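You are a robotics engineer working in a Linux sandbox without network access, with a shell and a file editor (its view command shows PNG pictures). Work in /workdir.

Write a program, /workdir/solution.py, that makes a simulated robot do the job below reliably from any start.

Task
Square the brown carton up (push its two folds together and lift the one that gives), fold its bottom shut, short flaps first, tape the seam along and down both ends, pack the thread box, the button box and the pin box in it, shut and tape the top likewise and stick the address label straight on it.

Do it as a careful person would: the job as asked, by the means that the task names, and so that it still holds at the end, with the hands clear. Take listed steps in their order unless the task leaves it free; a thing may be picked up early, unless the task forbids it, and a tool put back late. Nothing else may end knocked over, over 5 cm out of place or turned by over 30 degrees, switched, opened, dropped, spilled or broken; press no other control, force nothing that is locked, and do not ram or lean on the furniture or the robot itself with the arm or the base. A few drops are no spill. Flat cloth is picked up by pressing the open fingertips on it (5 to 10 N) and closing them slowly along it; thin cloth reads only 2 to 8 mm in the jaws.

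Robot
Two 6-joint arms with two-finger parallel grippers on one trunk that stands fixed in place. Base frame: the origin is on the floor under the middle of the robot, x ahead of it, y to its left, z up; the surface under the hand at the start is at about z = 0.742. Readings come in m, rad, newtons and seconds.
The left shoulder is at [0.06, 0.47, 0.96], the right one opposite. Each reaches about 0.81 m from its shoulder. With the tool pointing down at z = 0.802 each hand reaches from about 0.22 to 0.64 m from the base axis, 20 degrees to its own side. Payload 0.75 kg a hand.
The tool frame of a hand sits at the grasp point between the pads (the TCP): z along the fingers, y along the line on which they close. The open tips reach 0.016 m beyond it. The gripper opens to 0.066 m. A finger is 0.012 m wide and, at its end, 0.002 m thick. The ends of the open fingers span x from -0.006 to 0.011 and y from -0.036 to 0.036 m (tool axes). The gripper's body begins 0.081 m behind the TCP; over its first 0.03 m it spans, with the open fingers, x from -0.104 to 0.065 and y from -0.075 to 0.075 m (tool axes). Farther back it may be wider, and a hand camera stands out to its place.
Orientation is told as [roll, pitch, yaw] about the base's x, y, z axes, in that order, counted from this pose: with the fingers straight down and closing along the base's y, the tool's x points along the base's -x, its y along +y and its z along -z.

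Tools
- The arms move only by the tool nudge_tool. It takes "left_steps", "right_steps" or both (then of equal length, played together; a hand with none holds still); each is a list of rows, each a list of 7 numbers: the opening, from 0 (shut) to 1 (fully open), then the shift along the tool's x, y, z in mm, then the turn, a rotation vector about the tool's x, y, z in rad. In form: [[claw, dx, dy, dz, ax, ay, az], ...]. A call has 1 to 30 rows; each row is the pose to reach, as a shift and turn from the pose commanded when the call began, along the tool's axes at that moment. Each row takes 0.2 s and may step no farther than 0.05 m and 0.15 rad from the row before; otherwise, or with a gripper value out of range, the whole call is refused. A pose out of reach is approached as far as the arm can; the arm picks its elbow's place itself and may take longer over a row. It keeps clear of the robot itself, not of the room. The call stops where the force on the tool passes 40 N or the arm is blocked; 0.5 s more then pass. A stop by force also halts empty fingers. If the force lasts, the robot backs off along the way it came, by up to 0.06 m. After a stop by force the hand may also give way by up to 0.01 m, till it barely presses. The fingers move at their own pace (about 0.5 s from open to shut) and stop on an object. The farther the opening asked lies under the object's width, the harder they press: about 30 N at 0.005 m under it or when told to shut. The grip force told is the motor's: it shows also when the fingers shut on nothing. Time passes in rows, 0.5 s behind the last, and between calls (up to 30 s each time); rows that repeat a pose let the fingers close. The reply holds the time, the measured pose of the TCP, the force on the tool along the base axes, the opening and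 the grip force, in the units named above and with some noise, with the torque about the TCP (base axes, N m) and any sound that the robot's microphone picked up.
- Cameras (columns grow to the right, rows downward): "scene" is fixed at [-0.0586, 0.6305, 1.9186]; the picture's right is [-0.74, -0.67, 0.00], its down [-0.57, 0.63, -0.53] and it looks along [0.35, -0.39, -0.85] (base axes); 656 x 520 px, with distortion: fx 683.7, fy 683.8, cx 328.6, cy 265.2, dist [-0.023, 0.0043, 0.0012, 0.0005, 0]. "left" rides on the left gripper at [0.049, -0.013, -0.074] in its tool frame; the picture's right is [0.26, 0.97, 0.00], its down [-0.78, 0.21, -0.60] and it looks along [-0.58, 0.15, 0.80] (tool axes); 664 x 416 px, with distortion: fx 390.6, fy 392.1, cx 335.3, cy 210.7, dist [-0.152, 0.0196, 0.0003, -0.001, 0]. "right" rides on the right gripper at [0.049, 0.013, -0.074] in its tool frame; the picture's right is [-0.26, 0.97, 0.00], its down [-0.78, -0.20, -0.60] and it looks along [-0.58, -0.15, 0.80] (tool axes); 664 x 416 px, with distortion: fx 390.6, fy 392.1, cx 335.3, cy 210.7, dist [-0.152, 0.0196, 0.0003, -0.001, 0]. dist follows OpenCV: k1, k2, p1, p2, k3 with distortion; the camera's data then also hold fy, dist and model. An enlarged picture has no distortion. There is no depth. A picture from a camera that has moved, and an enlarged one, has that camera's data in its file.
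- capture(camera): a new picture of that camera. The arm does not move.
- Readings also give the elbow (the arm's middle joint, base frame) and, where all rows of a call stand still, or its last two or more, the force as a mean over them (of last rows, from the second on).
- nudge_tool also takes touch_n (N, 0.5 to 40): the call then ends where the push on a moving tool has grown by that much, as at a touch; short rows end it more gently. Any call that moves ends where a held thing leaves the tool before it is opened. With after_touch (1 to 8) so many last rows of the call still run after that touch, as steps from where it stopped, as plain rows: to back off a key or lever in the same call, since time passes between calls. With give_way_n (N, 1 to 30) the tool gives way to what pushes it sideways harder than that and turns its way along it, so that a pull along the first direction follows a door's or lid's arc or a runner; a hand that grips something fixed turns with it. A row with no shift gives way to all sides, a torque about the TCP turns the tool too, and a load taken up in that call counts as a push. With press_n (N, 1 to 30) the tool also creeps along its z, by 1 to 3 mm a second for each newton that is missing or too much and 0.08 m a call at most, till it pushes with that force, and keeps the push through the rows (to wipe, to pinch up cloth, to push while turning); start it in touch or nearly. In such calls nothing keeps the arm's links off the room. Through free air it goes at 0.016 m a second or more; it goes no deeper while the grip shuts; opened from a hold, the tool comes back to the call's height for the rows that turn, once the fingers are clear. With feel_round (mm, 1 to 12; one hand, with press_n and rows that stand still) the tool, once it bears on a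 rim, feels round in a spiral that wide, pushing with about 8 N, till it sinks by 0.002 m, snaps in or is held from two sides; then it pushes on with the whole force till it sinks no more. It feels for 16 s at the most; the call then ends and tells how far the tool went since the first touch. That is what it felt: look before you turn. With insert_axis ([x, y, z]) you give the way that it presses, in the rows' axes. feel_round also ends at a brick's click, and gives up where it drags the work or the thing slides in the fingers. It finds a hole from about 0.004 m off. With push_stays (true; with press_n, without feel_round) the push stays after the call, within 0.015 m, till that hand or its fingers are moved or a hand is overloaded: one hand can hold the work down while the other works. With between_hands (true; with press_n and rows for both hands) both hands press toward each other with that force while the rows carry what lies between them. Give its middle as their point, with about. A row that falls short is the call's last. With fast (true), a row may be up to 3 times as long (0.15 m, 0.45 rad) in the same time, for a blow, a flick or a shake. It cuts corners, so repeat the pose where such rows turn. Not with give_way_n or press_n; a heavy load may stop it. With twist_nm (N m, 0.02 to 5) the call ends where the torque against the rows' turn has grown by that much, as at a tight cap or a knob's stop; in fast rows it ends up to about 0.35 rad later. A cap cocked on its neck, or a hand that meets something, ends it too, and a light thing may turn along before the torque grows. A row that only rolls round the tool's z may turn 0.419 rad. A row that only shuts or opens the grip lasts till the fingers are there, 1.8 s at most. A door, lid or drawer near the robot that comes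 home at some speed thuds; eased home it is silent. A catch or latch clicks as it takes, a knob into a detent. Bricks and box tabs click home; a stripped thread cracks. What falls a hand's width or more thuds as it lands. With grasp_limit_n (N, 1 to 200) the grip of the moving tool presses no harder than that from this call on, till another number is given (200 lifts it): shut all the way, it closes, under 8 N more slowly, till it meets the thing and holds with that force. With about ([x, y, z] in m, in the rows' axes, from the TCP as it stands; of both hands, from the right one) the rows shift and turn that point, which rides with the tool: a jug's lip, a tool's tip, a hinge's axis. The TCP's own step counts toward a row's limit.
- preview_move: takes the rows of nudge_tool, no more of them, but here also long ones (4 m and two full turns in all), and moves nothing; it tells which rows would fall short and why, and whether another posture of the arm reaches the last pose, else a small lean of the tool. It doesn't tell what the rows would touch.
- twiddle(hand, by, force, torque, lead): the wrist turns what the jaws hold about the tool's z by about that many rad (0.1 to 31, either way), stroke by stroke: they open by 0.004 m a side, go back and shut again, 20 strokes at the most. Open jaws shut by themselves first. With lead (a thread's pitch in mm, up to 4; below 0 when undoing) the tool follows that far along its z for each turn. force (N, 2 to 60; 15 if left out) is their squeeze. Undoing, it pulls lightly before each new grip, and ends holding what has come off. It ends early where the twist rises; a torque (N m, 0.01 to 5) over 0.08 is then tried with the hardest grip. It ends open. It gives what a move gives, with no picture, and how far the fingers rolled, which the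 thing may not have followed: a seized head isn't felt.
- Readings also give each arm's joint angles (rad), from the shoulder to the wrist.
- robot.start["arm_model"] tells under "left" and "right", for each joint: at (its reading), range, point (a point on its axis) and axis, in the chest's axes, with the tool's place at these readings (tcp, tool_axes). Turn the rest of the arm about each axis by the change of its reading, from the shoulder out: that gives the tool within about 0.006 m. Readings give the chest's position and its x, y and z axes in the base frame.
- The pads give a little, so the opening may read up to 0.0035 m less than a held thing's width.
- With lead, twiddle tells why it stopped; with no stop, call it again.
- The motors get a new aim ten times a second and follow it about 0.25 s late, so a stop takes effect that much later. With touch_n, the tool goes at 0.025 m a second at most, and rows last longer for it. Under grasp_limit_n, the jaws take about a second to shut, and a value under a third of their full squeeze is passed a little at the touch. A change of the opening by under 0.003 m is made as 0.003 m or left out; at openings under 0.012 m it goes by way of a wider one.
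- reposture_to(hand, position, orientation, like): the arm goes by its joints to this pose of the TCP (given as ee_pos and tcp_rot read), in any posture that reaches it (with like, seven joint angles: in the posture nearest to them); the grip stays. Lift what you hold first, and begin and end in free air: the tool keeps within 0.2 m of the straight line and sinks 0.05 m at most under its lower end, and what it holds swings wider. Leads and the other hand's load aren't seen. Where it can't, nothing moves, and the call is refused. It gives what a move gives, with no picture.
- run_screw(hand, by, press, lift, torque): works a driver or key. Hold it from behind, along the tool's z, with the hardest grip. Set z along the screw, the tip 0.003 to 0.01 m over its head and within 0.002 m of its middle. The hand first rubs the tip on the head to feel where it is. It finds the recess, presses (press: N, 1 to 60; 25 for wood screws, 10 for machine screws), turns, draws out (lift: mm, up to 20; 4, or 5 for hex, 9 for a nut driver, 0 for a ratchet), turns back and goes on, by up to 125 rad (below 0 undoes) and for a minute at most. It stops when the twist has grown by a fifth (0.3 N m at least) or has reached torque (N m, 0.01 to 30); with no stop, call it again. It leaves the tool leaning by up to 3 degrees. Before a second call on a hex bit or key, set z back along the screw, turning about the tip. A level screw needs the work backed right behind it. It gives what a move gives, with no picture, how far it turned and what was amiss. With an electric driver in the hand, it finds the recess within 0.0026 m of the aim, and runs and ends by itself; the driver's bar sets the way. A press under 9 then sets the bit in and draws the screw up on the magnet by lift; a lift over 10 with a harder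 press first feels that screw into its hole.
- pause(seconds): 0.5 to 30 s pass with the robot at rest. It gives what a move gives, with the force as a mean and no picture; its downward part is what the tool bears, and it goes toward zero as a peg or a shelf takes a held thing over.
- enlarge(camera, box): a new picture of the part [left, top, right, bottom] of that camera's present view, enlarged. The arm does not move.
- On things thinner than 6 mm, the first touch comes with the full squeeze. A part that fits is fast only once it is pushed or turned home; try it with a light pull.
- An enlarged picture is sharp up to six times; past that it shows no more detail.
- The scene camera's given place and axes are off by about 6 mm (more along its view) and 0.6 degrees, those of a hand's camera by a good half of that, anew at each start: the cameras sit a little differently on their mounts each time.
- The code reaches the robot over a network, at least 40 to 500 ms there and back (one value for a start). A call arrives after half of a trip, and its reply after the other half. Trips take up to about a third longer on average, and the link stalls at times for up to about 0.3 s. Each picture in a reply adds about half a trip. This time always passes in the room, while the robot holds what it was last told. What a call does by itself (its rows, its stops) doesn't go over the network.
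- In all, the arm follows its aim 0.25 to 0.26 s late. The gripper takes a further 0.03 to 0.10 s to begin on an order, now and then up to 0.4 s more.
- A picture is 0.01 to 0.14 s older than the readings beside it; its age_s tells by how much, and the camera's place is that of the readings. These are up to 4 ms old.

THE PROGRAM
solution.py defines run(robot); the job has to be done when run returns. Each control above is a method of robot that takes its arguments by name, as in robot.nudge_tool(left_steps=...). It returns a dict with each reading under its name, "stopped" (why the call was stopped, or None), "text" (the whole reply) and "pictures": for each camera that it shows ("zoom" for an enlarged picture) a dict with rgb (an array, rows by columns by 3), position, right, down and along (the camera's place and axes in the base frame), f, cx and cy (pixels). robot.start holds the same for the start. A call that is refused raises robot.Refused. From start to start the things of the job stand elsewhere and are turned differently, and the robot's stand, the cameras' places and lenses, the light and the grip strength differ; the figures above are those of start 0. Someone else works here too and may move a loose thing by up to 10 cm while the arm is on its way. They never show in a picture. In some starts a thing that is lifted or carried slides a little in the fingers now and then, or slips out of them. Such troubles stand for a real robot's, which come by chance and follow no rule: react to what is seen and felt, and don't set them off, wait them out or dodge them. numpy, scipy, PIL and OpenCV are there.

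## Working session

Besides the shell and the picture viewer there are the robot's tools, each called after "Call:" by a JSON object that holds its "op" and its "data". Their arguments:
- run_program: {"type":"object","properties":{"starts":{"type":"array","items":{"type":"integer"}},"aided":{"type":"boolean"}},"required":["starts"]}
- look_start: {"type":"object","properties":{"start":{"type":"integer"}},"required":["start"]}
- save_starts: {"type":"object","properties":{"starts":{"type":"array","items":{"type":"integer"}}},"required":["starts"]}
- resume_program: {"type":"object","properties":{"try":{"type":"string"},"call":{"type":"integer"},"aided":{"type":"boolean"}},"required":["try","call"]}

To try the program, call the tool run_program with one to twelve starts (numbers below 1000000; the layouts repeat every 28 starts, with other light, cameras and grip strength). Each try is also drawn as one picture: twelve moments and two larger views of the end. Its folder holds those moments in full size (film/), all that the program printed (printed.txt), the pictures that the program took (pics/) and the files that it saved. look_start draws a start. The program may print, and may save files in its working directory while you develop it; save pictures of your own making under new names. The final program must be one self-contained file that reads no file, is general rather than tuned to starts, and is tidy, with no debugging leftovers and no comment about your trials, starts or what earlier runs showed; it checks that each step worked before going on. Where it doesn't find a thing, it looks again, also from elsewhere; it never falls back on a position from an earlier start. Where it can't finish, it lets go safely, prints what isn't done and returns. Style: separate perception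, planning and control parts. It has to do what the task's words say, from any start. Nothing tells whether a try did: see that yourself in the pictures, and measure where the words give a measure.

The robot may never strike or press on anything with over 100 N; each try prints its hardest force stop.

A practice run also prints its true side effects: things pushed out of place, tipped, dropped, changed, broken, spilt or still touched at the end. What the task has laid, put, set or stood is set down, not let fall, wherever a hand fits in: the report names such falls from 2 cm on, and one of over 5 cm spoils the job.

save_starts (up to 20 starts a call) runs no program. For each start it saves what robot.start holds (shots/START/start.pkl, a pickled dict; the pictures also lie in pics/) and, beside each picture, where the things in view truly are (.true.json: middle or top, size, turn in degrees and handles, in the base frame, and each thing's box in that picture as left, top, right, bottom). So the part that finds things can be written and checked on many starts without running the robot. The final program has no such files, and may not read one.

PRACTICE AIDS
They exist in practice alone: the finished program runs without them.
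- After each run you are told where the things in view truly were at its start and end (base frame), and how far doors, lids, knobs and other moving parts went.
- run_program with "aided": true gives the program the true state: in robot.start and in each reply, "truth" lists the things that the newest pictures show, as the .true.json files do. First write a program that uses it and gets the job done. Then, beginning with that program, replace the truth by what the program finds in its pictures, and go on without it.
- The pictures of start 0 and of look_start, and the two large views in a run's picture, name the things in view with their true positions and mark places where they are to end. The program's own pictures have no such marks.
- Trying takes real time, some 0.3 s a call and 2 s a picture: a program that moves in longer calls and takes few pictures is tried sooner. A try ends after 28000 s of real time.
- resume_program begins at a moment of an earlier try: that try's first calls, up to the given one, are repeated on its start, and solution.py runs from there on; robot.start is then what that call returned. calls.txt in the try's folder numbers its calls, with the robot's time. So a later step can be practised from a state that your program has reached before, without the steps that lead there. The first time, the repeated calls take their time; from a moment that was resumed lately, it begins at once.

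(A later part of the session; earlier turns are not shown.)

```bash
cd /workdir; cat src/56*.py src/60*.py
```

```text
# ---- turning the standing carton ----

def turning_paths(carton, target):
    """Ways in which the left hand can draw the standing carton along by its near flap."""
    for tilt, roll in itertools.product((0, 12, 24), (-90, 90)):
        path = []
        for share in np.linspace(0, 1, 7):
            stage = glide(carton, target, share)
            R = turn(stage.u, -tilt) @ aimed(heading(stage.u), 0, roll)
            path.append(Goal(stage.top - (LENGTH + CARD) / 2 * stage.u + 0.025 * Z, R, 0.7, ZERO))
        yield [path[0].by(0.075 * Z)] + path


# ---- folding flaps: the flap's angle, the fingertip's radius, tilt, opening and force ----

SHORT_FOLD = ((-12, 0.088, 22, 0.7, 0), (-16, 0.055, 22, 0.7, 0), (0, 0.053, 22, 0.7, 0),
              (20, 0.053, 22, 0.7, 3), (45, 0.052, 22, 0.7, 4), (70, 0.05, 22, 0.5, 4),
              (90, 0.046, 22, 0.2, 4), (115, 0.042, 20, 0, 5), (135, 0.04, 15, 0, 5),
              (160, 0.036, 12, 0, 6))
SHORT_RETURN = ((135, 0.04, 15, 0, 3), (110, 0.04, 20, 0, 0), (80, 0.04, 22, 0, 0),
                (45, 0.06, 22, 0, 0), (20, 0.11, 22, 0, 0))
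LONG_FOLD = ((-10, 0.095, 30, 0.7, 0), (-16, 0.052, 30, 0.7, 0), (0, 0.05, 30, 0.7, 0),
             (25, 0.05, 30, 0.7, 4), (45, 0.05, 35, 0.5, 5), (70, 0.048, 38, 0.3, 5),
             (92, 0.045, 38, 0.1, 6))
LONG_RETURN = ((70, 0.048, 38, 0.1, 2), (40, 0.05, 35, 0.1, 0), (10, 0.08, 35, 0.1, 0))


def on_flap(side, hinge, inward, lean, angle, radius, tilt, grip, force):
    """The fingers astride a flap, with the pad of the outer one on it."""
    R = turn(inward, lean) @ aimed(heading(inward), tilt, -90 if side == LEFT else 90)
    pad = vec(0.003, -JAW / 2 * grip * np.sign(R[:, 1] @ inward), TIP)
    normal = blend(inward, -Z, angle)
    point = hinge + radius * blend(Z, inward, angle) - 0.002 * normal
    R = within_reach(side, point, R, pad)
    return Goal(point - R @ pad, R, grip, force * normal)


def folding_paths(carton, short, stages, obstacles):
    """Paths on which both hands fold a pair of flaps together, and their strain."""
    paths = {}
    for side, sign in zip(SIDES, (1, -1)):
        if short:
            inward = sign * carton.u
            hinge = (carton.top - (LENGTH + CARD) / 2 * inward - SHORT_FLAP_DROP * Z
                     + 0.02 * blend(carton.u, carton.v, carton.corner_angle))
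            leans = (0, -11, 11) if side == LEFT else (-11, 0, -22)
        else:
            inward = -sign * carton.v
            hinge = carton.top - (WIDTH + CARD) / 2 * inward
            leans = (-22, -11, -33, 0) if side == LEFT else (0, 11, -11)
        paths[side] = easiest(side, ([on_flap(side, hinge, inward, lean, *stage) for stage in stages]
                                     for lean in leans), obstacles)[0]
    return paths, strain(paths, obstacles)


# ---- taping: the roller's place along and above the seam, the handle's rise, the force ----

GUN_GRASP, GUN_GRASP_TILT, GUN_HANG = vec(-0.089, -0.025, -0.007), 24, 48
GUN_BALLS = np.c_[[ROLLER, vec(0.095, -0.033, 0), vec(0.054, -0.038, 0), ZERO, vec(-0.076, -0.023, 0),
                   vec(-0.166, -0.025, 0)], (0.03, 0.03, 0.035, 0.062, 0.03, 0.022)]
HANGING_GUN = KINDS[GUN].model.at(ZERO).carried((GUN_GRASP, aimed(0, GUN_HANG, 180)), HOME)
TAPE_NEAR = ((0.155, 0.03, 72, 0, 0), (0.135, -0.04, 78, 0, 0), (0.124, -0.04, 78, 0, 0))
TAPE_UP = ((0.116, -0.04, 78, 0, 0), (0.109, -0.04, 78, -7, 0), (0.109, -0.002, 78, -7, 0))
TAPE_OVER = ((0.111, 0.008, 78, -4, 0), (0.111, 0.023, 77, -1, 0))
TAPE_IN = ((0.088, 0.021, 77, -1, 0),)
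TAPE_ON = ((0.085, 0.014, 77, -1, -12), (0.035, 0.014, 77, -1, -12))
TAPE_ALONG = ((-0.03, 0.014, 65, -1, -12), (-0.09, 0.014, 45, -1, -10), (-0.092, 0.015, 30, 0, -4))
TAPE_OFF = ((-0.106, 0.013, 29, 0, -6), (-0.116, 0.009, 28, 0, -3))
TAPE_DOWN = ((-0.115, -0.002, 28, 4, -1), (-0.112, -0.012, 28, 7, 0), (-0.112, -0.036, 28, 7, 0))
TAPE_CUT = ((-0.112, -0.036, 54, 6, 0),)
TAPE_AWAY = ((-0.135, -0.036, 58, 0, 0), (-0.135, 0.03, 62, 0, 0), (-0.1, 0.05, 62, 0, 0))


def cargo_of(held, balls):
    return np.c_[held.p + balls[:, :3] @ held.R.T, balls[:, 3]]


def gun_grasps(gun):
    for tilt in (GUN_GRASP_TILT, GUN_GRASP_TILT + 5):
        goal = Goal(gun.point(GUN_GRASP), gun.R @ aimed(0, tilt, 180), 0.6, ZERO)
        yield [goal.by(0.07 * Z), goal]


def taping_path(carton, held, stages):
    """Goals for the hand that holds the gun, which lies as held in its frame."""
    path = []
    for along, above, rise, inward, down in stages:
        ahead = -blend(-carton.u, Z, rise)
        R = np.column_stack([ahead, np.cross(ahead, carton.v), -carton.v]) @ held.R.T
        roller = carton.top + along * carton.u + above * Z
        path.append(Goal(roller - R @ held.point(ROLLER), R, 0.0, inward * carton.u + down * Z))
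    return path


def seam_holds(carton):
    """Paths on which the left hand's open fingers come down on both long flaps."""
    for tilt in (45, 52, 38):
        goal = tips_at(carton.top - 0.04 * carton.u + 0.003 * Z, aimed(heading(carton.u), tilt), 1.0, ZERO)
        yield [goal.by(0.06 * Z), goal]


def side_holds(carton):
    """Paths on which the left hand's shut tips come down on the carton beside the tape."""
    point = carton.top + 0.055 * carton.v + 0.003 * Z
    for swing in (0, 15, 30):
        R = within_reach(LEFT, point + 0.05 * Z, aimed(heading(-carton.v) + swing, 40, -90))
        goal = tips_at(point, R, 0.0, ZERO)
        yield [goal.by(0.05 * Z), goal]


# ---- turning the carton over between two edges ----

DIAGONAL = np.degrees(np.arctan2(WIDTH, LENGTH))
EDGE_GRIPS = {LEFT: (58, 45, -15), RIGHT: (45, 45, 0)}


def at_edge(side, middle, axis_heading, angle, squeeze=0.0, out=0.0):
    """Open jaws round an upright edge of the carton, turned by angle about its diagonal."""
    axis = bearing(axis_heading)
    inward = axis if side == LEFT else -axis
    first, last, swing = EDGE_GRIPS[side]
    level = np.cos(np.radians(angle))
    tilt = 90 - (90 - (first if level > 0 else last)) * level
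    R = turn(Z, swing) @ turn(axis, angle) @ aimed(heading(inward), tilt, 180)
    return tips_at(middle - (0.0935 + out) * inward, R, 1.0, squeeze * inward)


def turning_over(carton, target):
    """The middle between the hands, the heading of the diagonal and the angle, step by step."""
    start, end = carton.centre - 0.011 * Z, target.centre + 0.011 * Z
    first, last = heading(carton.u) - DIAGONAL, heading(target.u) + DIAGONAL
    stages = [(start + height * Z, first, 0) for height in (0, 0.03, 0.06)]
    for share in np.linspace(0, 1, 19)[1:]:
        middle = start + share * (end - start)
        middle[2] = np.interp(share, (0, 0.15, 0.5, 0.75, 1), (
            start[2] + 0.06, MAT_Z + 0.185, MAT_Z + 0.185, MAT_Z + 0.165, end[2] + 0.07))
        stages.append((middle, first + share * (last - first), 180 * share))
    return stages + [(end + height * Z, last, 180) for height in (0.035, 0)]


def edge_paths(stages, squeeze=0.0, out=0.0):
    return {side: [at_edge(side, *stage, squeeze, out) for stage in stages] for side in SIDES}


# ---- packing ----

def in_carton(carton, height, pitch, toward):
    """The left hand in the open carton, swung so that its tips are toward one end (-1 to 1)."""
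    R = turn(Z, heading(carton.v)) @ turn(X, -25 * toward) @ aimed(0, pitch)
    p = carton.centre + 0.034 * carton.v + 0.05 * toward * carton.u
    return Goal(vec(p[0], p[1], height), R, 0.9, ZERO)


# ---- the label: the fingertips' place along and above it, and the fingers' slope ----

LABEL_ASIDE = 0.03
LABEL_LAYING = ((-0.02, 0.09, 35), (-0.018, 0.052, 35), (-0.026, 0.03, 30), (-0.031, 0.012, 25),
                (-0.032, 0.006, 22))


def label_path(carton, stages):
    return [tips_at(carton.top + along * carton.u + LABEL_ASIDE * carton.v + (above + 0.002) * Z,
                    aimed(heading(carton.u), 90 - rise, -90), 0.0, ZERO)
            for along, above, rise in stages]


# ---- the places to work at ----

def standing_cost(carton, fixed, mat):
    """How near a standing carton is to other things and to the edges of the mat and table."""
    points, radii = footprint(carton)
    beyond = np.maximum(np.abs(points - mat.p).max(0)[:2] - vec(0.145, 0.19), 0)
    return (np.maximum(1 - fixed.gap(points, radii) / 0.025, 0) ** 2 + 2 * beyond.sum()
            + (beyond[0] / 0.045) ** 3)


def closing_costs(carton, fixed):
    """The strains of shutting and taping the carton, one by one."""
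    stages = TAPE_NEAR[:2] + TAPE_OVER[1:] + TAPE_ALONG + TAPE_DOWN[-1:] + TAPE_AWAY[:2]
    yield strain({RIGHT: taping_path(carton, HANGING_GUN, stages)}, fixed,
                 cargo_of(HANGING_GUN, GUN_BALLS))
    yield easiest(LEFT, seam_holds(carton), fixed)[1]
    yield easiest(LEFT, side_holds(carton), fixed)[1]
    yield folding_paths(carton, True, SHORT_FOLD[::3], fixed)[1]
    yield folding_paths(carton, False, LONG_FOLD[::3], fixed)[1]


def cheapest(trials, first_cost, further_costs):
    """The trial with the least sum of costs, and that sum; hopeless ones are dropped early."""
    best, least = None, np.inf
    for total, trial in sorted(((first_cost(trial), trial) for trial in trials), key=lambda e: e[0]):
        costs = further_costs(trial)
        while total < least:
            cost = next(costs, None)
            if cost is None:
                best, least = trial, total
            else:
                total += cost
    return best, least


def plan_standing_place(fixed, mat, wish, yaws, lower_shut, further_costs):
    """The easiest place for the standing carton near a wished-for x, y and yaw."""
    trials = [standing_carton((x, y), yaw, lower_shut=lower_shut) for x in np.arange(0.38, 0.53, 0.015)
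              for y in wish[1] + np.arange(-0.045, 0.11, 0.015) for yaw in yaws]
    return cheapest(trials, lambda trial: standing_cost(trial, fixed, mat) + 0.01 * abs(
        heading(trial.u) - wish[2]) + norm(trial.centre[:2] - wish[:2]), further_costs)


def bottom_costs(carton, fixed):
    yield strain(edge_paths(turning_over(carton, carton)[:3:2], out=0.02), fixed)
    yield from closing_costs(carton, fixed)


def top_costs(carton, fixed):
    yield strain({RIGHT: label_path(carton, LABEL_LAYING[::4] + ((-0.07, 0.01, 22),))}, fixed)
    yield from closing_costs(carton, fixed)


def packing_costs(carton, fixed):
    yield strain({LEFT: [in_carton(carton, *stage) for stage in (
        (1.01, 31, 0), (0.93, 16, 0), (0.818, 16, 1), (0.818, 16, -1))]}, fixed)


def plan_closing_place(fixed, fixed_without_gun, mat, top):
    costs = top_costs if top else bottom_costs
    return plan_standing_place(fixed, mat, CLOSING_PLACE, range(-48, -12, 5), top,
                               lambda trial: costs(trial, fixed_without_gun))[0]


def plan_packing_place(fixed, mat, carton):
    """Where to set the carton down when it is turned over."""
    def costs(trial):
        yield from packing_costs(trial, fixed)
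        yield strain(edge_paths(turning_over(carton, trial)[::2]), fixed)

    return plan_standing_place(fixed, mat, PACKING_PLACE, range(-120, -89, 5), True, costs)[0]
# ======================================================================================
# Control
# ======================================================================================

class Stopped(Trouble):
    """The robot ended a move early."""


class Hand:
    """What is known of one arm. Poses are true ones, save sent and read, which are the robot's."""

    def __init__(self, side):
        self.side = side
        self.offsets = np.zeros(6)
        self.read_q = self.read = self.opening = self.force = None
        self.aim = Goal(grip=1.0, push=ZERO)
        self.sent, self.in_step = None, False
        self.rubbing, self.bias = np.zeros(6), np.zeros(6)
        self.let_go()

    def let_go(self):
        self.load, self.load_centre = 0.0, ZERO
        self.held = self.cargo = self.tool_point = self.upright = None

    def hold(self, thing, balls):
        """Notes where the held thing is now; the balls cover it in its own frame."""
        self.held = thing.carried(self.pose, HOME)
        self.cargo = cargo_of(self.held, balls)

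    def take_reading(self, reply):
        signs = vec(-1, 1, 1, -1, 1, -1) if self.side == LEFT else 1
        self.read_q = np.delete(reply[self.side + "_joint angles"], 2) * signs
        R = Rotation.from_euler("xyz", reply[self.side + "_tcp_rot"]).as_matrix() @ DOWN
        self.read = (np.array(reply[self.side + "_ee_pos"], float), R)
        self.opening = reply[self.side + "_grip_width"]
        self.force = np.array(reply[self.side + "_contact_force"], float)

    @property
    def q(self):
        return self.read_q + self.offsets

    @property
    def pose(self):
        return corrected(self.side, self.read_q, self.offsets, self.read)

    @property
    def aimed_q(self):
        q = nearest_form(posture(self.side, self.aim.p, self.aim.R), self.q)
        return self.q if np.isnan(q).any() else q

    def point(self, pose=None):
        p, R = pose or self.pose
        return p if self.tool_point is None else p + R @ self.tool_point

    def commands(self, path):
        """The poses to send so that the hand follows the path in spite of sag and friction."""
        p, R, pushes = (np.array([getattr(goal, key) for goal in path])
                        for key in ("p", "R", "push"))
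        start = self.aimed_q
        q = joint_path(self.side, p, R, start)
        if joint_room(q).min() < 0:
            raise Trouble(f"the {self.side} hand cannot reach {p[joint_room(q).argmin()].round(3)}")
        chain = Chain(self.side, q)
        point = self.point((chain.p, chain.R))
        travel = np.diff(q, axis=0, prepend=start[None])
        if self.tool_point is None:
            gain = np.diff(pushes, axis=0, prepend=self.aim.push[None])
            travel += chain.torques(point, gain) / JOINT_STIFFNESS
        rubbing = [self.rubbing]
        for step in travel:
            rubbing.append(np.clip(rubbing[-1] + step / 0.003, -1, 1))
        torques = chain.torques(point, pushes) - chain.weight_torques(self.load, self.load_centre)
        sag = torques / JOINT_STIFFNESS
        lag = (JOINT_FRICTION + JOINT_DRAG * np.abs(sag)) * rubbing[1:]
        sent = Chain(self.side, q - self.offsets + self.bias + sag + lag)
        return [Command(*entry) for entry in zip(sent.p, sent.R, path, rubbing[1:])]


class Command(NamedTuple):
    p: np.ndarray
    R: np.ndarray
    goal: Goal
    rubbing: np.ndarray


def steps_between(a, b, step, spin):
    return int(np.ceil(max(norm(b.p - a.p) / step, norm(rotvec(a.R.T @ b.R)) / spin) - 1e-6))


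class Arms:
    """Moves the two hands along paths."""

    def __init__(self, robot):
        self.robot = robot
        self.hands = {side: Hand(side) for side in SIDES}
        self.sounds = []
        self._note(robot.start)
        for hand in self.hands.values():
            hand.sent = hand.read
            hand.aim = Goal(*hand.pose, 1.0, ZERO)

    def __getitem__(self, side):
        return self.hands[side]

    def _note(self, reply):
        if "left_ee_pos" in reply:
            for hand in self.hands.values():
                hand.take_reading(reply)
        self.sounds += str(reply.get("heard") or "").replace(",", " ").split()

    def call(self, tool, **arguments):
        try:
            reply = getattr(self.robot, tool)(**arguments)
        except self.robot.Refused as refusal:
            raise Trouble(f"{tool} was refused: {refusal}") from None
        self._note(reply)
        return reply

    def wait(self, seconds):
        self.call("pause", seconds=seconds)

    def calibrate(self, side, offsets):
        hand = self[side]
        p, R = corrected(side, hand.aimed_q - hand.offsets, offsets - hand.offsets, hand.aim[:2])
        hand.aim, hand.offsets = hand.aim._replace(p=p, R=R), offsets

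    def get_in_step(self, side):
        """In free air: sends a whole pose, so that what the robot was told is known again."""
        hand = self[side]
        if hand.in_step:
            return
        p, R = hand.read[0] + 0.015 * Z, hand.read[1]
        try:
            self.call("reposture_to", hand=side, position=p.tolist(),
                      orientation=Rotation.from_matrix(R @ DOWN).as_euler("xyz").tolist())
        except Trouble:
            return
        hand.sent, hand.in_step, hand.bias = (p, R), True, np.zeros(6)
        hand.aim = Goal(*hand.pose, hand.aim.grip, ZERO)

    def move(self, paths, step=0.03, spin=0.12, hold=0, **options):
        """Plays a goal or a list of goals for each hand named in paths, all in time."""
        paths = self._fill(paths, step, spin, hold)
        rows = self._limit({side: self[side].commands(path) for side, path in paths.items()})
        count = len(next(iter(rows.values())))
        turning = max(sum(norm(rotvec(a.R.T @ b.R)) for a, b in zip(row, row[1:]))
                      for row in rows.values())
        size = int(np.ceil(count / np.ceil(count / (30 if turning < 2.5 else 18))))
        for first in range(0, count, size):
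            self._send({side: row[first:first + size] for side, row in rows.items()}, options)

    def _fill(self, paths, step, spin, hold):
        filled = {side: [self[side].aim] for side in paths}
        for goals in zip(*([path] if isinstance(path, Goal) else path for path in paths.values())):
            ends = [(path[-1], Goal(*(old if new is None else new
                                      for old, new in zip(path[-1], goal))))
                    for path, goal in zip(filled.values(), goals)]
            count = max(max(steps_between(a, b, step, spin), int(np.ceil(
                norm(b.push - a.push) / 4 - 1e-6)), 1) for a, b in ends)
            for path, (a, b) in zip(filled.values(), ends):
                path += [between(a, b, share)._replace(push=a.push + share * (b.push - a.push))
                         for share in np.arange(1, count + 1) / count]
        return {side: path[1:] + path[-1:] * hold for side, path in filled.items()}

    def _limit(self, rows):
        """Splits the steps that the robot would refuse as too long."""
        limited = {side: [Goal(*self[side].sent)] for side in rows}
        for commands in zip(*rows.values()):
            ends = [(row[-1], command) for row, command in zip(limited.values(), commands)]
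            count = max(1, *(steps_between(a, b, 0.049, 0.148) for a, b in ends))
            for row, (a, b) in zip(limited.values(), ends):
                row += [between(a, b, share) for share in np.arange(1, count + 1) / count]
        return {side: row[1:] for side, row in limited.items()}

    def _send(self, rows, options):
        steps = {}
        for side, row in rows.items():
            p, R = self[side].sent
            steps[side + "_steps"] = [
                np.r_[c.goal.grip, 1000 * R.T @ (c.p - p), rotvec(R.T @ c.R)].tolist() for c in row]
        reply = self.call("nudge_tool", **steps, **options)
        short = "out of reach" in reply["text"]
        for side, row in rows.items():
            hand, last = self[side], row[-1]
            if reply["stopped"] or short:
                last = min(row, key=lambda c: norm(c.goal.p - hand.pose[0])
                           + 0.1 * norm(rotvec(c.goal.R.T @ hand.pose[1])))
                hand.in_step = False
            hand.sent, hand.aim, hand.rubbing = last[:2], last.goal, last.rubbing
        if "commanded pose is now the measured" in reply["text"]:
            for hand in self.hands.values():
                hand.sent, hand.aim = hand.read, Goal(*hand.pose, hand.aim.grip, ZERO)
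        if reply["stopped"] or short:
            raise Stopped(reply["stopped"] or "a hand could not follow its path")

    def shift(self, side, by, **options):
        self.move({side: Goal(self[side].aim.p + by)}, **options)

    def grip(self, side, opening, hold=3, **options):
        self.move({side: Goal(grip=opening)}, hold=hold, **options)

    def settle(self, *sides, tolerance=0.001):
        """In free air: works off what the hands still lack of their aims."""
        for _ in range(3):
            paths = {}
            for hand in (self[side] for side in sides):
                if norm(hand.point() - hand.point(hand.aim[:2])) > tolerance:
                    error = hand.aimed_q - hand.q
                    error[np.abs(error) < 0.001] = 0
                    rubbing = np.where(error != 0, np.sign(error), hand.rubbing)
                    hand.bias = np.clip(
                        hand.bias + error * np.where(rubbing * hand.rubbing > 0, 1, 0.5), -0.06, 0.06)
                    hand.rubbing, paths[hand.side] = rubbing, hand.aim
            if not paths:
                return
            self.move(paths)

    def feel(self, side, direction, distance=0.03, step=0.003):
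        """Steps in a direction until the hand stays behind; returns where, or None."""
        hand, least = self[side], np.inf
        for _ in range(int(distance / step) + 1):
            self.shift(side, step * direction)
            lag = (hand.aim.p - hand.pose[0]) @ direction
            if lag - least > 0.9 * step:
                return hand.pose[0]
            least = min(lag, least + 0.0005)
        return None
```

```bash
cd /workdir; cat src/70*.py src/80*.py src/82*.py src/84*.py
```

```text
class Workplace:
    """The arms, the cameras and what is known of the things on the table."""

    def __init__(self, robot):
        self.arms = Arms(robot)
        self.scene = {k: v for k, v in robot.start["pictures"]["scene"].items()}
        self.scene_eye = camera_pose(self.scene)[0]
        self.calibration = None
        self.things = {}
        self.fixtures = {"table": TABLE, "stand": STAND, "clutter": CLUTTER,
                         "poster": backdrop(0.56)}

    def blocks(self, skip=()):
        return ([block for name, block in self.fixtures.items() if name not in skip]
                + [block for name, thing in self.things.items() if name not in skip
                   for block in thing.blocks()])

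    def others(self, name):
        return [thing for other, thing in self.things.items() if other != name]

    def fixed(self, without=None, boxes=False):
        """What the hands must keep clear of wherever they work, the table aside."""
        return Obstacles(self.blocks(("table", "mat", CARTON, without, *(() if boxes else BOX_SIZES))))

    def take_up(self, side, name, balls):
        """Notes that a hand holds a thing, which the balls cover in its own frame."""
        hand = self.arms[side]
        hand.hold(self.things.pop(name), balls)

    def put_down(self, side, name):
        hand = self.arms[side]
        self.things[name] = hand.held.carried(HOME, hand.pose)
        hand.let_go()

    def obstacles(self, side, skip=()):
        other = self.arms[OTHER[side]]
        return Obstacles(self.blocks(skip),
                         Chain(other.side, other.q).balls(other.aim.grip, other.cargo))

    def travel(self, side, goal, skip=(), room=0.025):
        self.arms.get_in_step(side)
        route = plan_route(self.arms[side], goal, self.obstacles(side, skip), room)
        self.arms.move({side: route}, step=0.04, spin=0.14)

    def take_places(self, goals):
        """Takes hands to their goals, after moving an arm aside that is in the way of one."""
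        for side, goal in goals.items():
            mine = Chain(side, posture(side, goal.p, goal.R)).balls(1.0, self.arms[side].cargo)
            if gap_between(mine, self.obstacles(side).balls) < 0.03:
                self.rest(OTHER[side], around(goal.p, 0.1))
        for side, goal in goals.items():
            self.travel(side, goal)

    def rest(self, side, targets):
        self.travel(side, plan_rest(self.arms[side], targets, self.obstacles(side), self.scene_eye))

    def shoot(self, camera, box=None):
        if box is None:
            picture = self.arms.call("capture", camera=camera)["pictures"][camera]
        else:
            picture = self.arms.call("enlarge", camera=camera, box=box)["pictures"]["zoom"]
        centres, radii = zip(*(Chain(side, self.arms[side].q).silhouette(
            self.arms[side].opening / JAW) for side in SIDES))
        q = None if camera == "scene" else self.arms[camera].read_q
        return Shot(camera, picture, q, (np.vstack(centres), np.concatenate(radii)))

    def shoot_closely(self, point, radius):
        """An enlarged picture of the scene camera round a point, or the whole if that is off it."""
        position, axes = camera_pose(self.scene)
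        x, y, depth = (point - position) @ axes
        centre = self.scene["f"] * vec(x, y) / depth + (self.scene["cx"], self.scene["cy"])
        half = max(self.scene["f"] * radius / depth, 45) * vec(1.2, 1)
        size = self.scene["rgb"].shape[1::-1]
        low, high = np.clip(centre - half, 0, size), np.clip(centre + half, 0, size)
        if (high - low).min() < 40:
            return self.shoot("scene")
        return self.shoot("scene", [int(v) for v in (*low, *high)])

    def view(self, camera):
        return self.calibration.view(self.shoot(camera))

    def close_view(self, point, radius):
        return self.calibration.view(self.shoot_closely(point, radius))

    def look(self, side, point, radius, direction, distance=0.27):
        """Takes the hand's camera to a place from which it sees round a point; gives its view."""
        self.travel(side, plan_look(self.arms[side], around(point, radius), direction, distance,
                                    self.obstacles(side), self.scene_eye))
        return self.view(side)
# ======================================================================================
# The job
# ======================================================================================

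MIDDLE = vec(0.43, 0.03, MAT_Z)
WHOLE_TABLE = (0.2, 0.75, -0.6, 0.65)
LOOKS = (vec(0.3, 0, -1), vec(0.2, 0.7, -1), vec(0.9, 0, -1), vec(0.2, -0.6, -1))


def calibrate(place):
    """Finds the mat, and from pictures of it the errors of both arms and all cameras."""
    for side in SIDES:
        place.rest(side, around(MIDDLE, 0.2))
    shots = [place.shoot("scene")]
    view = View(shots[0].picture, shots[0].balls)
    mat = sightings(Thing(MAT_SHAPE, MIDDLE, LEVEL), [view], WHOLE_TABLE, (-8, 0, 8))[0]
    mat = refine(mat, [view], (0.02, 0.02, 0, 0, 0, 5))
    poster = find_poster(mat, view)
    place.fixtures["poster"] = poster_block(poster) if poster else backdrop(mat.p[0] + 0.17)
    shots.append(place.shoot_closely(mat.p, 0.24))
    for attempt in range(3):
        for side in SIDES:
            for goal in plan_calibration(place.arms[side], mat, place.obstacles(side), 8, attempt):
                place.travel(side, goal)
                shots.append(place.shoot(side))
            place.rest(side, around(mat.p, 0.2))
        calibration = Calibration(mat)
        cameras = [shot.camera for shot in calibration.fit(shots)]
        if min(map(cameras.count, SIDES)) >= 6 and "scene" in cameras:
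            break
        mat = calibration.mat
    else:
        raise Trouble("the pictures of the mat do not agree with one another")
    place.calibration = calibration
    for side in SIDES:
        place.arms.calibrate(side, calibration.offsets(side))
    place.things["mat"] = calibration.mat


def scan(place):
    """Views of the whole table from the scene camera and both hands."""
    middle = place.things["mat"].p
    for side in SIDES:
        place.rest(side, around(middle, 0.2))
    views = [place.view("scene")] + [place.close_view(middle + y * Y, 0.25) for y in (-0.35, 0, 0.35)]
    for side, y in zip(SIDES, (0.35, -0.33)):
        views += [place.look(side, middle + vec(x, y, 0.02), 0.15, LOOKS[0], 0.33) for x in (-0.06, 0.14)]
    return views


def recognise(place, name, views):
    """A thing's likeliest place in the views, and whether they leave no doubt of it."""
    kind, others, fits = KINDS[name], place.others(name), []
    if name in place.things:
        fits.append(best_fit([place.things[name]], views, others))
    if not fits or fits[0][1] < kind.least:
        thing, fit = find(kind, views, WHOLE_TABLE, others)
        fits.append((right_way_round(thing, views) if name == CARTON else thing, fit))
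    thing, fit = max(fits, key=lambda entry: entry[1] - 0.05 * (entry is not fits[0]))
    print("recognise", name, thing.p.round(3), round(heading(thing.R[:, 0])), [round(float(f[1]), 2) for f in fits])
    return thing, fit >= kind.least


def locate(place, name, views):
    """Finds a thing on the table in the views; failing that, looks again from elsewhere."""
    radius = KINDS[name].radius
    thing, sure = recognise(place, name, views)
    for attempt in range(2 * len(LOOKS)):
        if sure:
            break
        if attempt % len(LOOKS) == 2:
            views = scan(place)
        else:
            side = LEFT if thing.p[1] > 0 else RIGHT
            views = [place.look(side, thing.p, radius, LOOKS[attempt % len(LOOKS)], 0.2 + radius / 2),
                     place.close_view(thing.p, radius + 0.1)] + views[:1] * (attempt > 0)
        thing, sure = recognise(place, name, views)
    if not sure:
        raise Trouble(f"the {name} is not to be found")
    place.things[name] = thing
    return thing


def has_moved(place, name, views, tolerance=0.004):
    """Looks whether a thing still lies where it was taken to lie."""
    before = place.things[name]
    after = locate(place, name, views)
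    return (norm(after.p - before.p) > tolerance
            or abs(wrap(heading(after.R[:, 0]) - heading(before.R[:, 0]), KINDS[name].period)) > 5)


def survey(place):
    views, doubtful = scan(place), []
    for name in KINDS:
        thing, sure = recognise(place, name, views)
        if sure:
            place.things[name] = thing
        else:
            doubtful.append(name)
    for name in doubtful:
        locate(place, name, views)
    del place.fixtures["clutter"]
def take_box(place, name, along, tilts):
    """Grips a box with the left hand and lifts it off the table."""
    arms, size = place.arms, BOX_SIZES[name]
    for _ in range(5):
        path, _ = easiest(LEFT, box_grasps(place.things[name], size, along, tilts),
                          Obstacles(place.blocks(("table", "mat", name))))
        above, goal = path
        place.travel(LEFT, above)
        if has_moved(place, name, [place.view(LEFT), place.close_view(goal.p, 0.12)], 0.0015):
            continue
        arms.move({LEFT: goal.by(0.03 * Z)})
        arms.settle(LEFT)
        arms.move({LEFT: goal}, step=0.01)
        arms.grip(LEFT, 0.0, hold=6, grasp_limit_n=12)
        place.take_up(LEFT, name, box_balls(name))
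        try:
            arms.move({LEFT: goal.by(0.018 * Z, grip=0.0)}, step=0.008)
        except Stopped:
            pass
        if abs(arms[LEFT].opening - size[1]) < 0.005:
            return
        place.put_down(LEFT, name)
        arms.move({LEFT: [goal, above]}, step=0.015)
    raise Trouble(f"the {name} could not be picked up")


def set_aside(place, name, keep_clear):
    arms, box = place.arms, place.things[name]
    take_box(place, name, 0.0, (0, 10, 20))
    goal = plan_parking(box, arms[LEFT], keep_clear,
                        Obstacles(place.blocks(("table", "mat"))), place.things["mat"])
    place.travel(LEFT, goal.by(0.018 * Z), room=0.004)
    arms.move({LEFT: goal.by(0.001 * Z)}, step=0.008)
    arms.grip(LEFT, 1.0)
    place.put_down(LEFT, name)
    arms.shift(LEFT, 0.07 * Z)
    locate(place, name, [place.view(LEFT), place.close_view(goal.p, 0.12)])


def carton_views(place, radius=0.25):
    carton = place.things[CARTON]
    return [place.close_view(carton.edge_points(slice(None)).mean(0), radius)] + [place.view(side) for side in SIDES]


def slide_flat(place, target):
    """Presses on the flat carton with both hands and slides it toward the target."""
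    arms, carton = place.arms, place.things[CARTON]
    paths = plan_slide(carton, target, place.fixed(boxes=True), 6)
    for side in SIDES:
        place.rest(side, around(carton.p, 0.2))
    for side, path in paths.items():
        place.travel(side, path[0].by(0.05 * Z, push=ZERO))
    if has_moved(place, CARTON, carton_views(place), 0.01):
        return
    arms.move({side: [path[0].by(0.012 * Z, push=ZERO), path[0]] for side, path in paths.items()}, step=0.012)
    arms.move(paths, step=0.012, hold=2)
    arms.move({side: [path[-1].by(push=ZERO), path[-1].by(0.08 * Z, push=ZERO)] for side, path in paths.items()})
    for side in SIDES:
        place.rest(side, around(carton.p, 0.2))
    locate(place, CARTON, carton_views(place))


def lay_out(place):
    """Makes room, and slides the flat carton to where both hands can get at its folds."""
    mat = place.things["mat"]
    for _ in range(12):
        carton = place.things[CARTON]
        target = plan_flat_place(carton, place.fixed(), mat)
        costs = [flat_place_cost(place_, place.fixed(), mat) for place_ in (carton, target)]
        print("lay out", carton.p.round(3), heading(carton.u), target.p.round(3), heading(target.u), costs)
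        if costs[0] < costs[1] + 0.25:
            target = carton
        needed = room_needed(carton, target)
        in_the_way = [name for name in BOX_SIZES
                      if Obstacles(place.things[name].blocks()).gap(*needed) < 0.008]
        if in_the_way:
            set_aside(place, max(in_the_way, key=lambda name: place.things[name].p[1]), needed)
        elif target is carton:
            return
        else:
            slide_flat(place, target)
    raise Trouble("the flat carton could not be slid to a place with room to square it up")


def track(place, views, loose=(), guesses=()):
    """Follows the opened carton in the views; tells whether they leave no doubt of it."""
    carton, fit = track_carton([place.things[CARTON], *guesses], views, place.others(CARTON), loose)
    print("track", carton.centre.round(3), round(heading(carton.u)), carton.joints[:5].round(), round(float(fit), 2))
    if fit > 0.35:
        place.things[CARTON] = carton
    return fit > 0.35


def inspect(place, loose=(), guesses=()):
    """Looks at the opened carton with the scene camera and each free hand; gives the views."""
    for ahead, aside in ((0.35, 0.5), (0.8, 0.15), (0.0, 0.9)):
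        centre = place.things[CARTON].centre
        views = [place.look(side, centre, 0.15, vec(ahead, sign * aside, -1), 0.34)
                 for side, sign in zip(SIDES, (-1, 1)) if place.arms[side].held is None]
        views.insert(0, place.close_view(centre, 0.26))
        if track(place, views, loose, guesses):
            return views
    raise Trouble("the carton does not look as it should")


def carton_has_moved(place, tolerance=0.004):
    """A last look, with the hands in their places, at whether the carton is where it was."""
    before = place.things[CARTON]
    if not track(place, carton_views(place, 0.26)):
        inspect(place)
        return True
    after = place.things[CARTON]
    return norm(after.centre - before.centre) + 0.1 * norm(after.u - before.u) > tolerance


def prise_open(place):
    """Pushes the folds of the flat carton together and lifts the one that gives."""
    arms, carton = place.arms, place.things[CARTON]
    ready = at_folds(carton, 2, 0, 0, 24, 0.007)
    arms.move({side: goal.by(0.012 * Z) for side, goal in ready.items()})
    arms.settle(*SIDES)
    for side, above in zip(SIDES, (0, 0.005)):
        touch = arms.feel(side, -Z)
        if touch is None or abs(touch[2] - ready[side].p[2]) > 0.006:
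            raise Trouble("a hand did not come down on the table beside its fold")
        ready[side] = ready[side]._replace(p=vec(*ready[side].p[:2], touch[2] + above))
        arms.move({side: ready[side].by(push=-3 * Z if side == LEFT else ZERO)})
    arms.settle(RIGHT, tolerance=0.0007)
    u = carton.u
    arms.move(both([{LEFT: ready[LEFT].by(0.007 * u, push=squeeze * u - 3 * Z),
                     RIGHT: ready[RIGHT].by(lift * Z - 0.007 * u, push=-squeeze * u)}
                    for squeeze, lift in ((3, 0), (14, 0), (14, 0.008), (18, 0.012), (18, 0.02), (14, 0.03))]),
              step=0.002)
    if (arms[RIGHT].pose[0] - arms[LEFT].pose[0]) @ u < (ready[RIGHT].p - ready[LEFT].p) @ u - 0.032:
        raise Trouble("a hand slipped off its fold")


def square_up(place):
    """Opens the flat carton past square, so that it springs back to square."""
    arms, carton = place.arms, place.things[CARTON]
    flat = carton.corner_angle < 12
    stages = [stage for stage in OPENING + OVERFOLDING if stage[0] > carton.corner_angle]
    tilt = 24 if flat else stages[0][3]
    ready = at_folds(carton, carton.corner_angle, 0, 0, tilt, 0.007 if flat else 0.02)
    place.take_places({side: goal.by(0.05 * Z) for side, goal in ready.items()})
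    if has_moved(place, CARTON, carton_views(place)) if flat else carton_has_moved(place):
        return
    if flat:
        prise_open(place)
    else:
        arms.move(both([ready, at_folds(carton, carton.corner_angle, 0, 3, tilt)]), step=0.008)
    arms.move(both([at_folds(carton, *stage) for stage in stages]), step=0.008)
    arms.wait(10)
    arms.move(both([at_folds(carton, *stage) for stage in LAYING_BACK]), step=0.008)
    away = at_folds(carton, 85, 0, 0, 44, 0.035)
    arms.move({side: [goal.by(0.01 * Z), goal.by(0.06 * Z)] for side, goal in away.items()}, step=0.015)
    place.things[CARTON] = carton.with_joints(0, 88)
    inspect(place, loose=(0,))


def stand_up(place):
    """Takes the lying carton by its upper wall and stands it on its top flaps."""
    arms, carton = place.arms, place.things[CARTON]
    target = plan_closing_place(place.fixed(), place.fixed(without=GUN), place.things["mat"], False)
    before, grasp, *path = easiest(LEFT, standing_up_paths(carton, target), place.fixed())[0]
    place.rest(RIGHT, around(target.top, 0.15))
    place.travel(LEFT, before)
    if carton_has_moved(place, 0.008):
        return
    arms.settle(LEFT)
    arms.move({LEFT: grasp}, step=0.02)
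    arms.grip(LEFT, 0.0, grasp_limit_n=200)
    arms.move({LEFT: path[:-1]}, step=0.02)
    arms.settle(LEFT)
    arms.move({LEFT: path[-1]}, step=0.008)
    arms.grip(LEFT, 0.4)
    arms.move({LEFT: [Goal(path[-1].p + up * Z, turn(target.v, -lean) @ path[-1].R)
                      for up, lean in ((0.04, 14), (0.11, 28))]})
    standing = target.with_joints(0, carton.corner_angle)
    place.things[CARTON] = standing.at(standing.p + target.centre - standing.centre)
    inspect(place, loose=(0,))
def fold_flaps(place, short):
    """Folds a pair of the upper flaps farther than they are to stay, as they spring back."""
    arms, carton = place.arms, place.things[CARTON]
    fold, back = (SHORT_FOLD, SHORT_RETURN) if short else (LONG_FOLD, LONG_RETURN)
    paths, cost = folding_paths(carton, short, fold + back, place.fixed())
    print("fold", cost)
    place.take_places({side: path[0] for side, path in paths.items()})
    if carton_has_moved(place):
        return
    arms.settle(*SIDES)
    arms.move({side: path[1:len(fold)] for side, path in paths.items()}, step=0.01)
    arms.wait(15)
    arms.move({side: path[len(fold):] for side, path in paths.items()}, step=0.02)
    pair = (UPPER + FAR_END, UPPER + NEAR_END) if short else (UPPER + FRONT, UPPER + BACK)
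    joints = carton.joints.copy()
    joints[list(pair)] = 85 if short else 52
    place.things[CARTON] = carton.at(joints=joints)
    inspect(place, loose=pair)


def note_gun(hand, gun):
    hand.hold(gun, GUN_BALLS)
    hand.load, hand.load_centre = GUN_MASS, hand.held.p
    hand.tool_point, hand.upright = hand.held.point(ROLLER), hand.held.R[:, 2]


def measure_gun(place, views):
    """Finds how the gun lies in the right hand; tells whether it is there at all."""
    hand = place.arms[RIGHT]
    if abs(hand.opening - HANDLE_WIDTH) > 0.006:
        return False
    expected = hand.held.carried(HOME, hand.pose)
    gun, fit = fit_held_gun(expected, hand.pose, views, list(place.things.values()))
    print("gun", round(float(fit), 2), (expected.R.T @ (gun.point(ROLLER) - expected.point(ROLLER)) * 1000).round(), np.degrees(rotvec(expected.R.T @ gun.R)).round())
    if fit > 0.3:
        note_gun(hand, gun)
    return fit > 0.3


def take_gun(place):
    """Grips the gun by its handle; lifted, it swings down until it bears on the palm."""
    arms, hand = place.arms, place.arms[RIGHT]
    above, goal = easiest(RIGHT, gun_grasps(place.things[GUN]),
                          Obstacles(place.blocks(("table", "mat", GUN))))[0]
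    place.take_places({RIGHT: above})
    if has_moved(place, GUN, [place.view(RIGHT), place.close_view(goal.p, 0.22)], 0.002):
        return
    arms.move({RIGHT: goal.by(0.025 * Z)})
    arms.settle(RIGHT)
    arms.move({RIGHT: goal}, step=0.01)
    arms.grip(RIGHT, 0.0, hold=4, grasp_limit_n=200)
    if abs(hand.opening - HANDLE_WIDTH) > 0.006:
        raise Trouble("the fingers missed the handle of the gun")
    place.gun_grasp, place.gun_home = goal, place.things.pop(GUN)
    hand.load, hand.load_centre = GUN_MASS, vec(0.05, 0, 0.03)
    arms.shift(RIGHT, 0.15 * Z, step=0.005)
    note_gun(hand, HANGING_GUN.carried(HOME, hand.pose))


def put_gun(place):
    """Lays the gun down where it was taken from; it swings back as its roller meets the table."""
    arms, hand, goal = place.arms, place.arms[RIGHT], place.gun_grasp._replace(grip=0.0)
    place.travel(RIGHT, goal.by(0.15 * Z))
    hand.tool_point = None
    arms.move({RIGHT: goal.by(0.11 * Z)}, step=0.01)
    arms.move({RIGHT: goal}, step=0.005)
    hand.let_go()
    arms.grip(RIGHT, 0.6)
    arms.shift(RIGHT, 0.08 * Z)
    place.things[GUN] = place.gun_home
    locate(place, GUN, [place.view(RIGHT), place.close_view(goal.p, 0.22)])


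def bear_down(place, path, force):
    """Brings the left hand down along a path to the top of the carton, and keeps it pressed."""
    arms, goal = place.arms, path[-1]
    arms.settle(LEFT)
    arms.move({LEFT: [goal.by(0.025 * Z), goal.by(push=-5 * Z), goal.by(push=-force * Z)]}, step=0.01)
    print("bear", (arms[LEFT].pose[0] - goal.p).round(4))
    if abs(arms[LEFT].pose[0][2] - goal.p[2]) > 0.008:
        raise Trouble("the left hand did not come to rest on the shut flaps")


def lift_off(place, side, height=0.06):
    aim = place.arms[side].aim
    place.arms.move({side: [aim.by(push=ZERO), aim.by(height * Z, push=ZERO)]})


def roll(place, stages, hold=0):
    """Takes the gun through stages of the taping; gives the sounds that it made."""
    arms, heard = place.arms, len(place.arms.sounds)
    arms.move({RIGHT: taping_path(place.things[CARTON], arms[RIGHT].held, stages)},
              step=0.006, spin=0.05, hold=hold)
    return arms.sounds[heard:]


def tape_seam(place):
    """Rolls tape up one end, along the seam and down the other end, and cuts it off there."""
    arms, hand, carton = place.arms, place.arms[RIGHT], place.things[CARTON]
    hold = easiest(LEFT, seam_holds(carton), place.fixed())[0]
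    place.take_places({LEFT: hold[0], RIGHT: taping_path(carton, hand.held, TAPE_NEAR)[0]})
    if carton_has_moved(place):
        return
    bear_down(place, hold, 16)
    place.things[CARTON] = carton = place.things[CARTON].with_joints(UPPER, 90, 90, 90, 90)
    if not measure_gun(place, [place.view(LEFT), place.close_view(hand.point() + 0.07 * Z, 0.2)]):
        raise Trouble("the gun is not in the hand as it should be")
    roll(place, TAPE_NEAR[1:])
    arms.settle(RIGHT, tolerance=0.003)
    roll(place, TAPE_UP, hold=2)
    for stages in (TAPE_OVER, TAPE_IN):
        roll(place, stages)
        arms.settle(RIGHT, tolerance=0.004)
    roll(place, TAPE_ON)
    lift_off(place, LEFT)
    hold = easiest(LEFT, side_holds(carton), place.fixed())[0]
    place.travel(LEFT, hold[0])
    bear_down(place, hold, 16)
    roll(place, TAPE_ALONG)
    roll(place, TAPE_OFF)
    roll(place, TAPE_DOWN)
    roll(place, TAPE_CUT)
    roll(place, TAPE_AWAY[:2])
    lift_off(place, LEFT)
    place.rest(LEFT, around(carton.top, 0.15))
    roll(place, TAPE_AWAY[2:])
```

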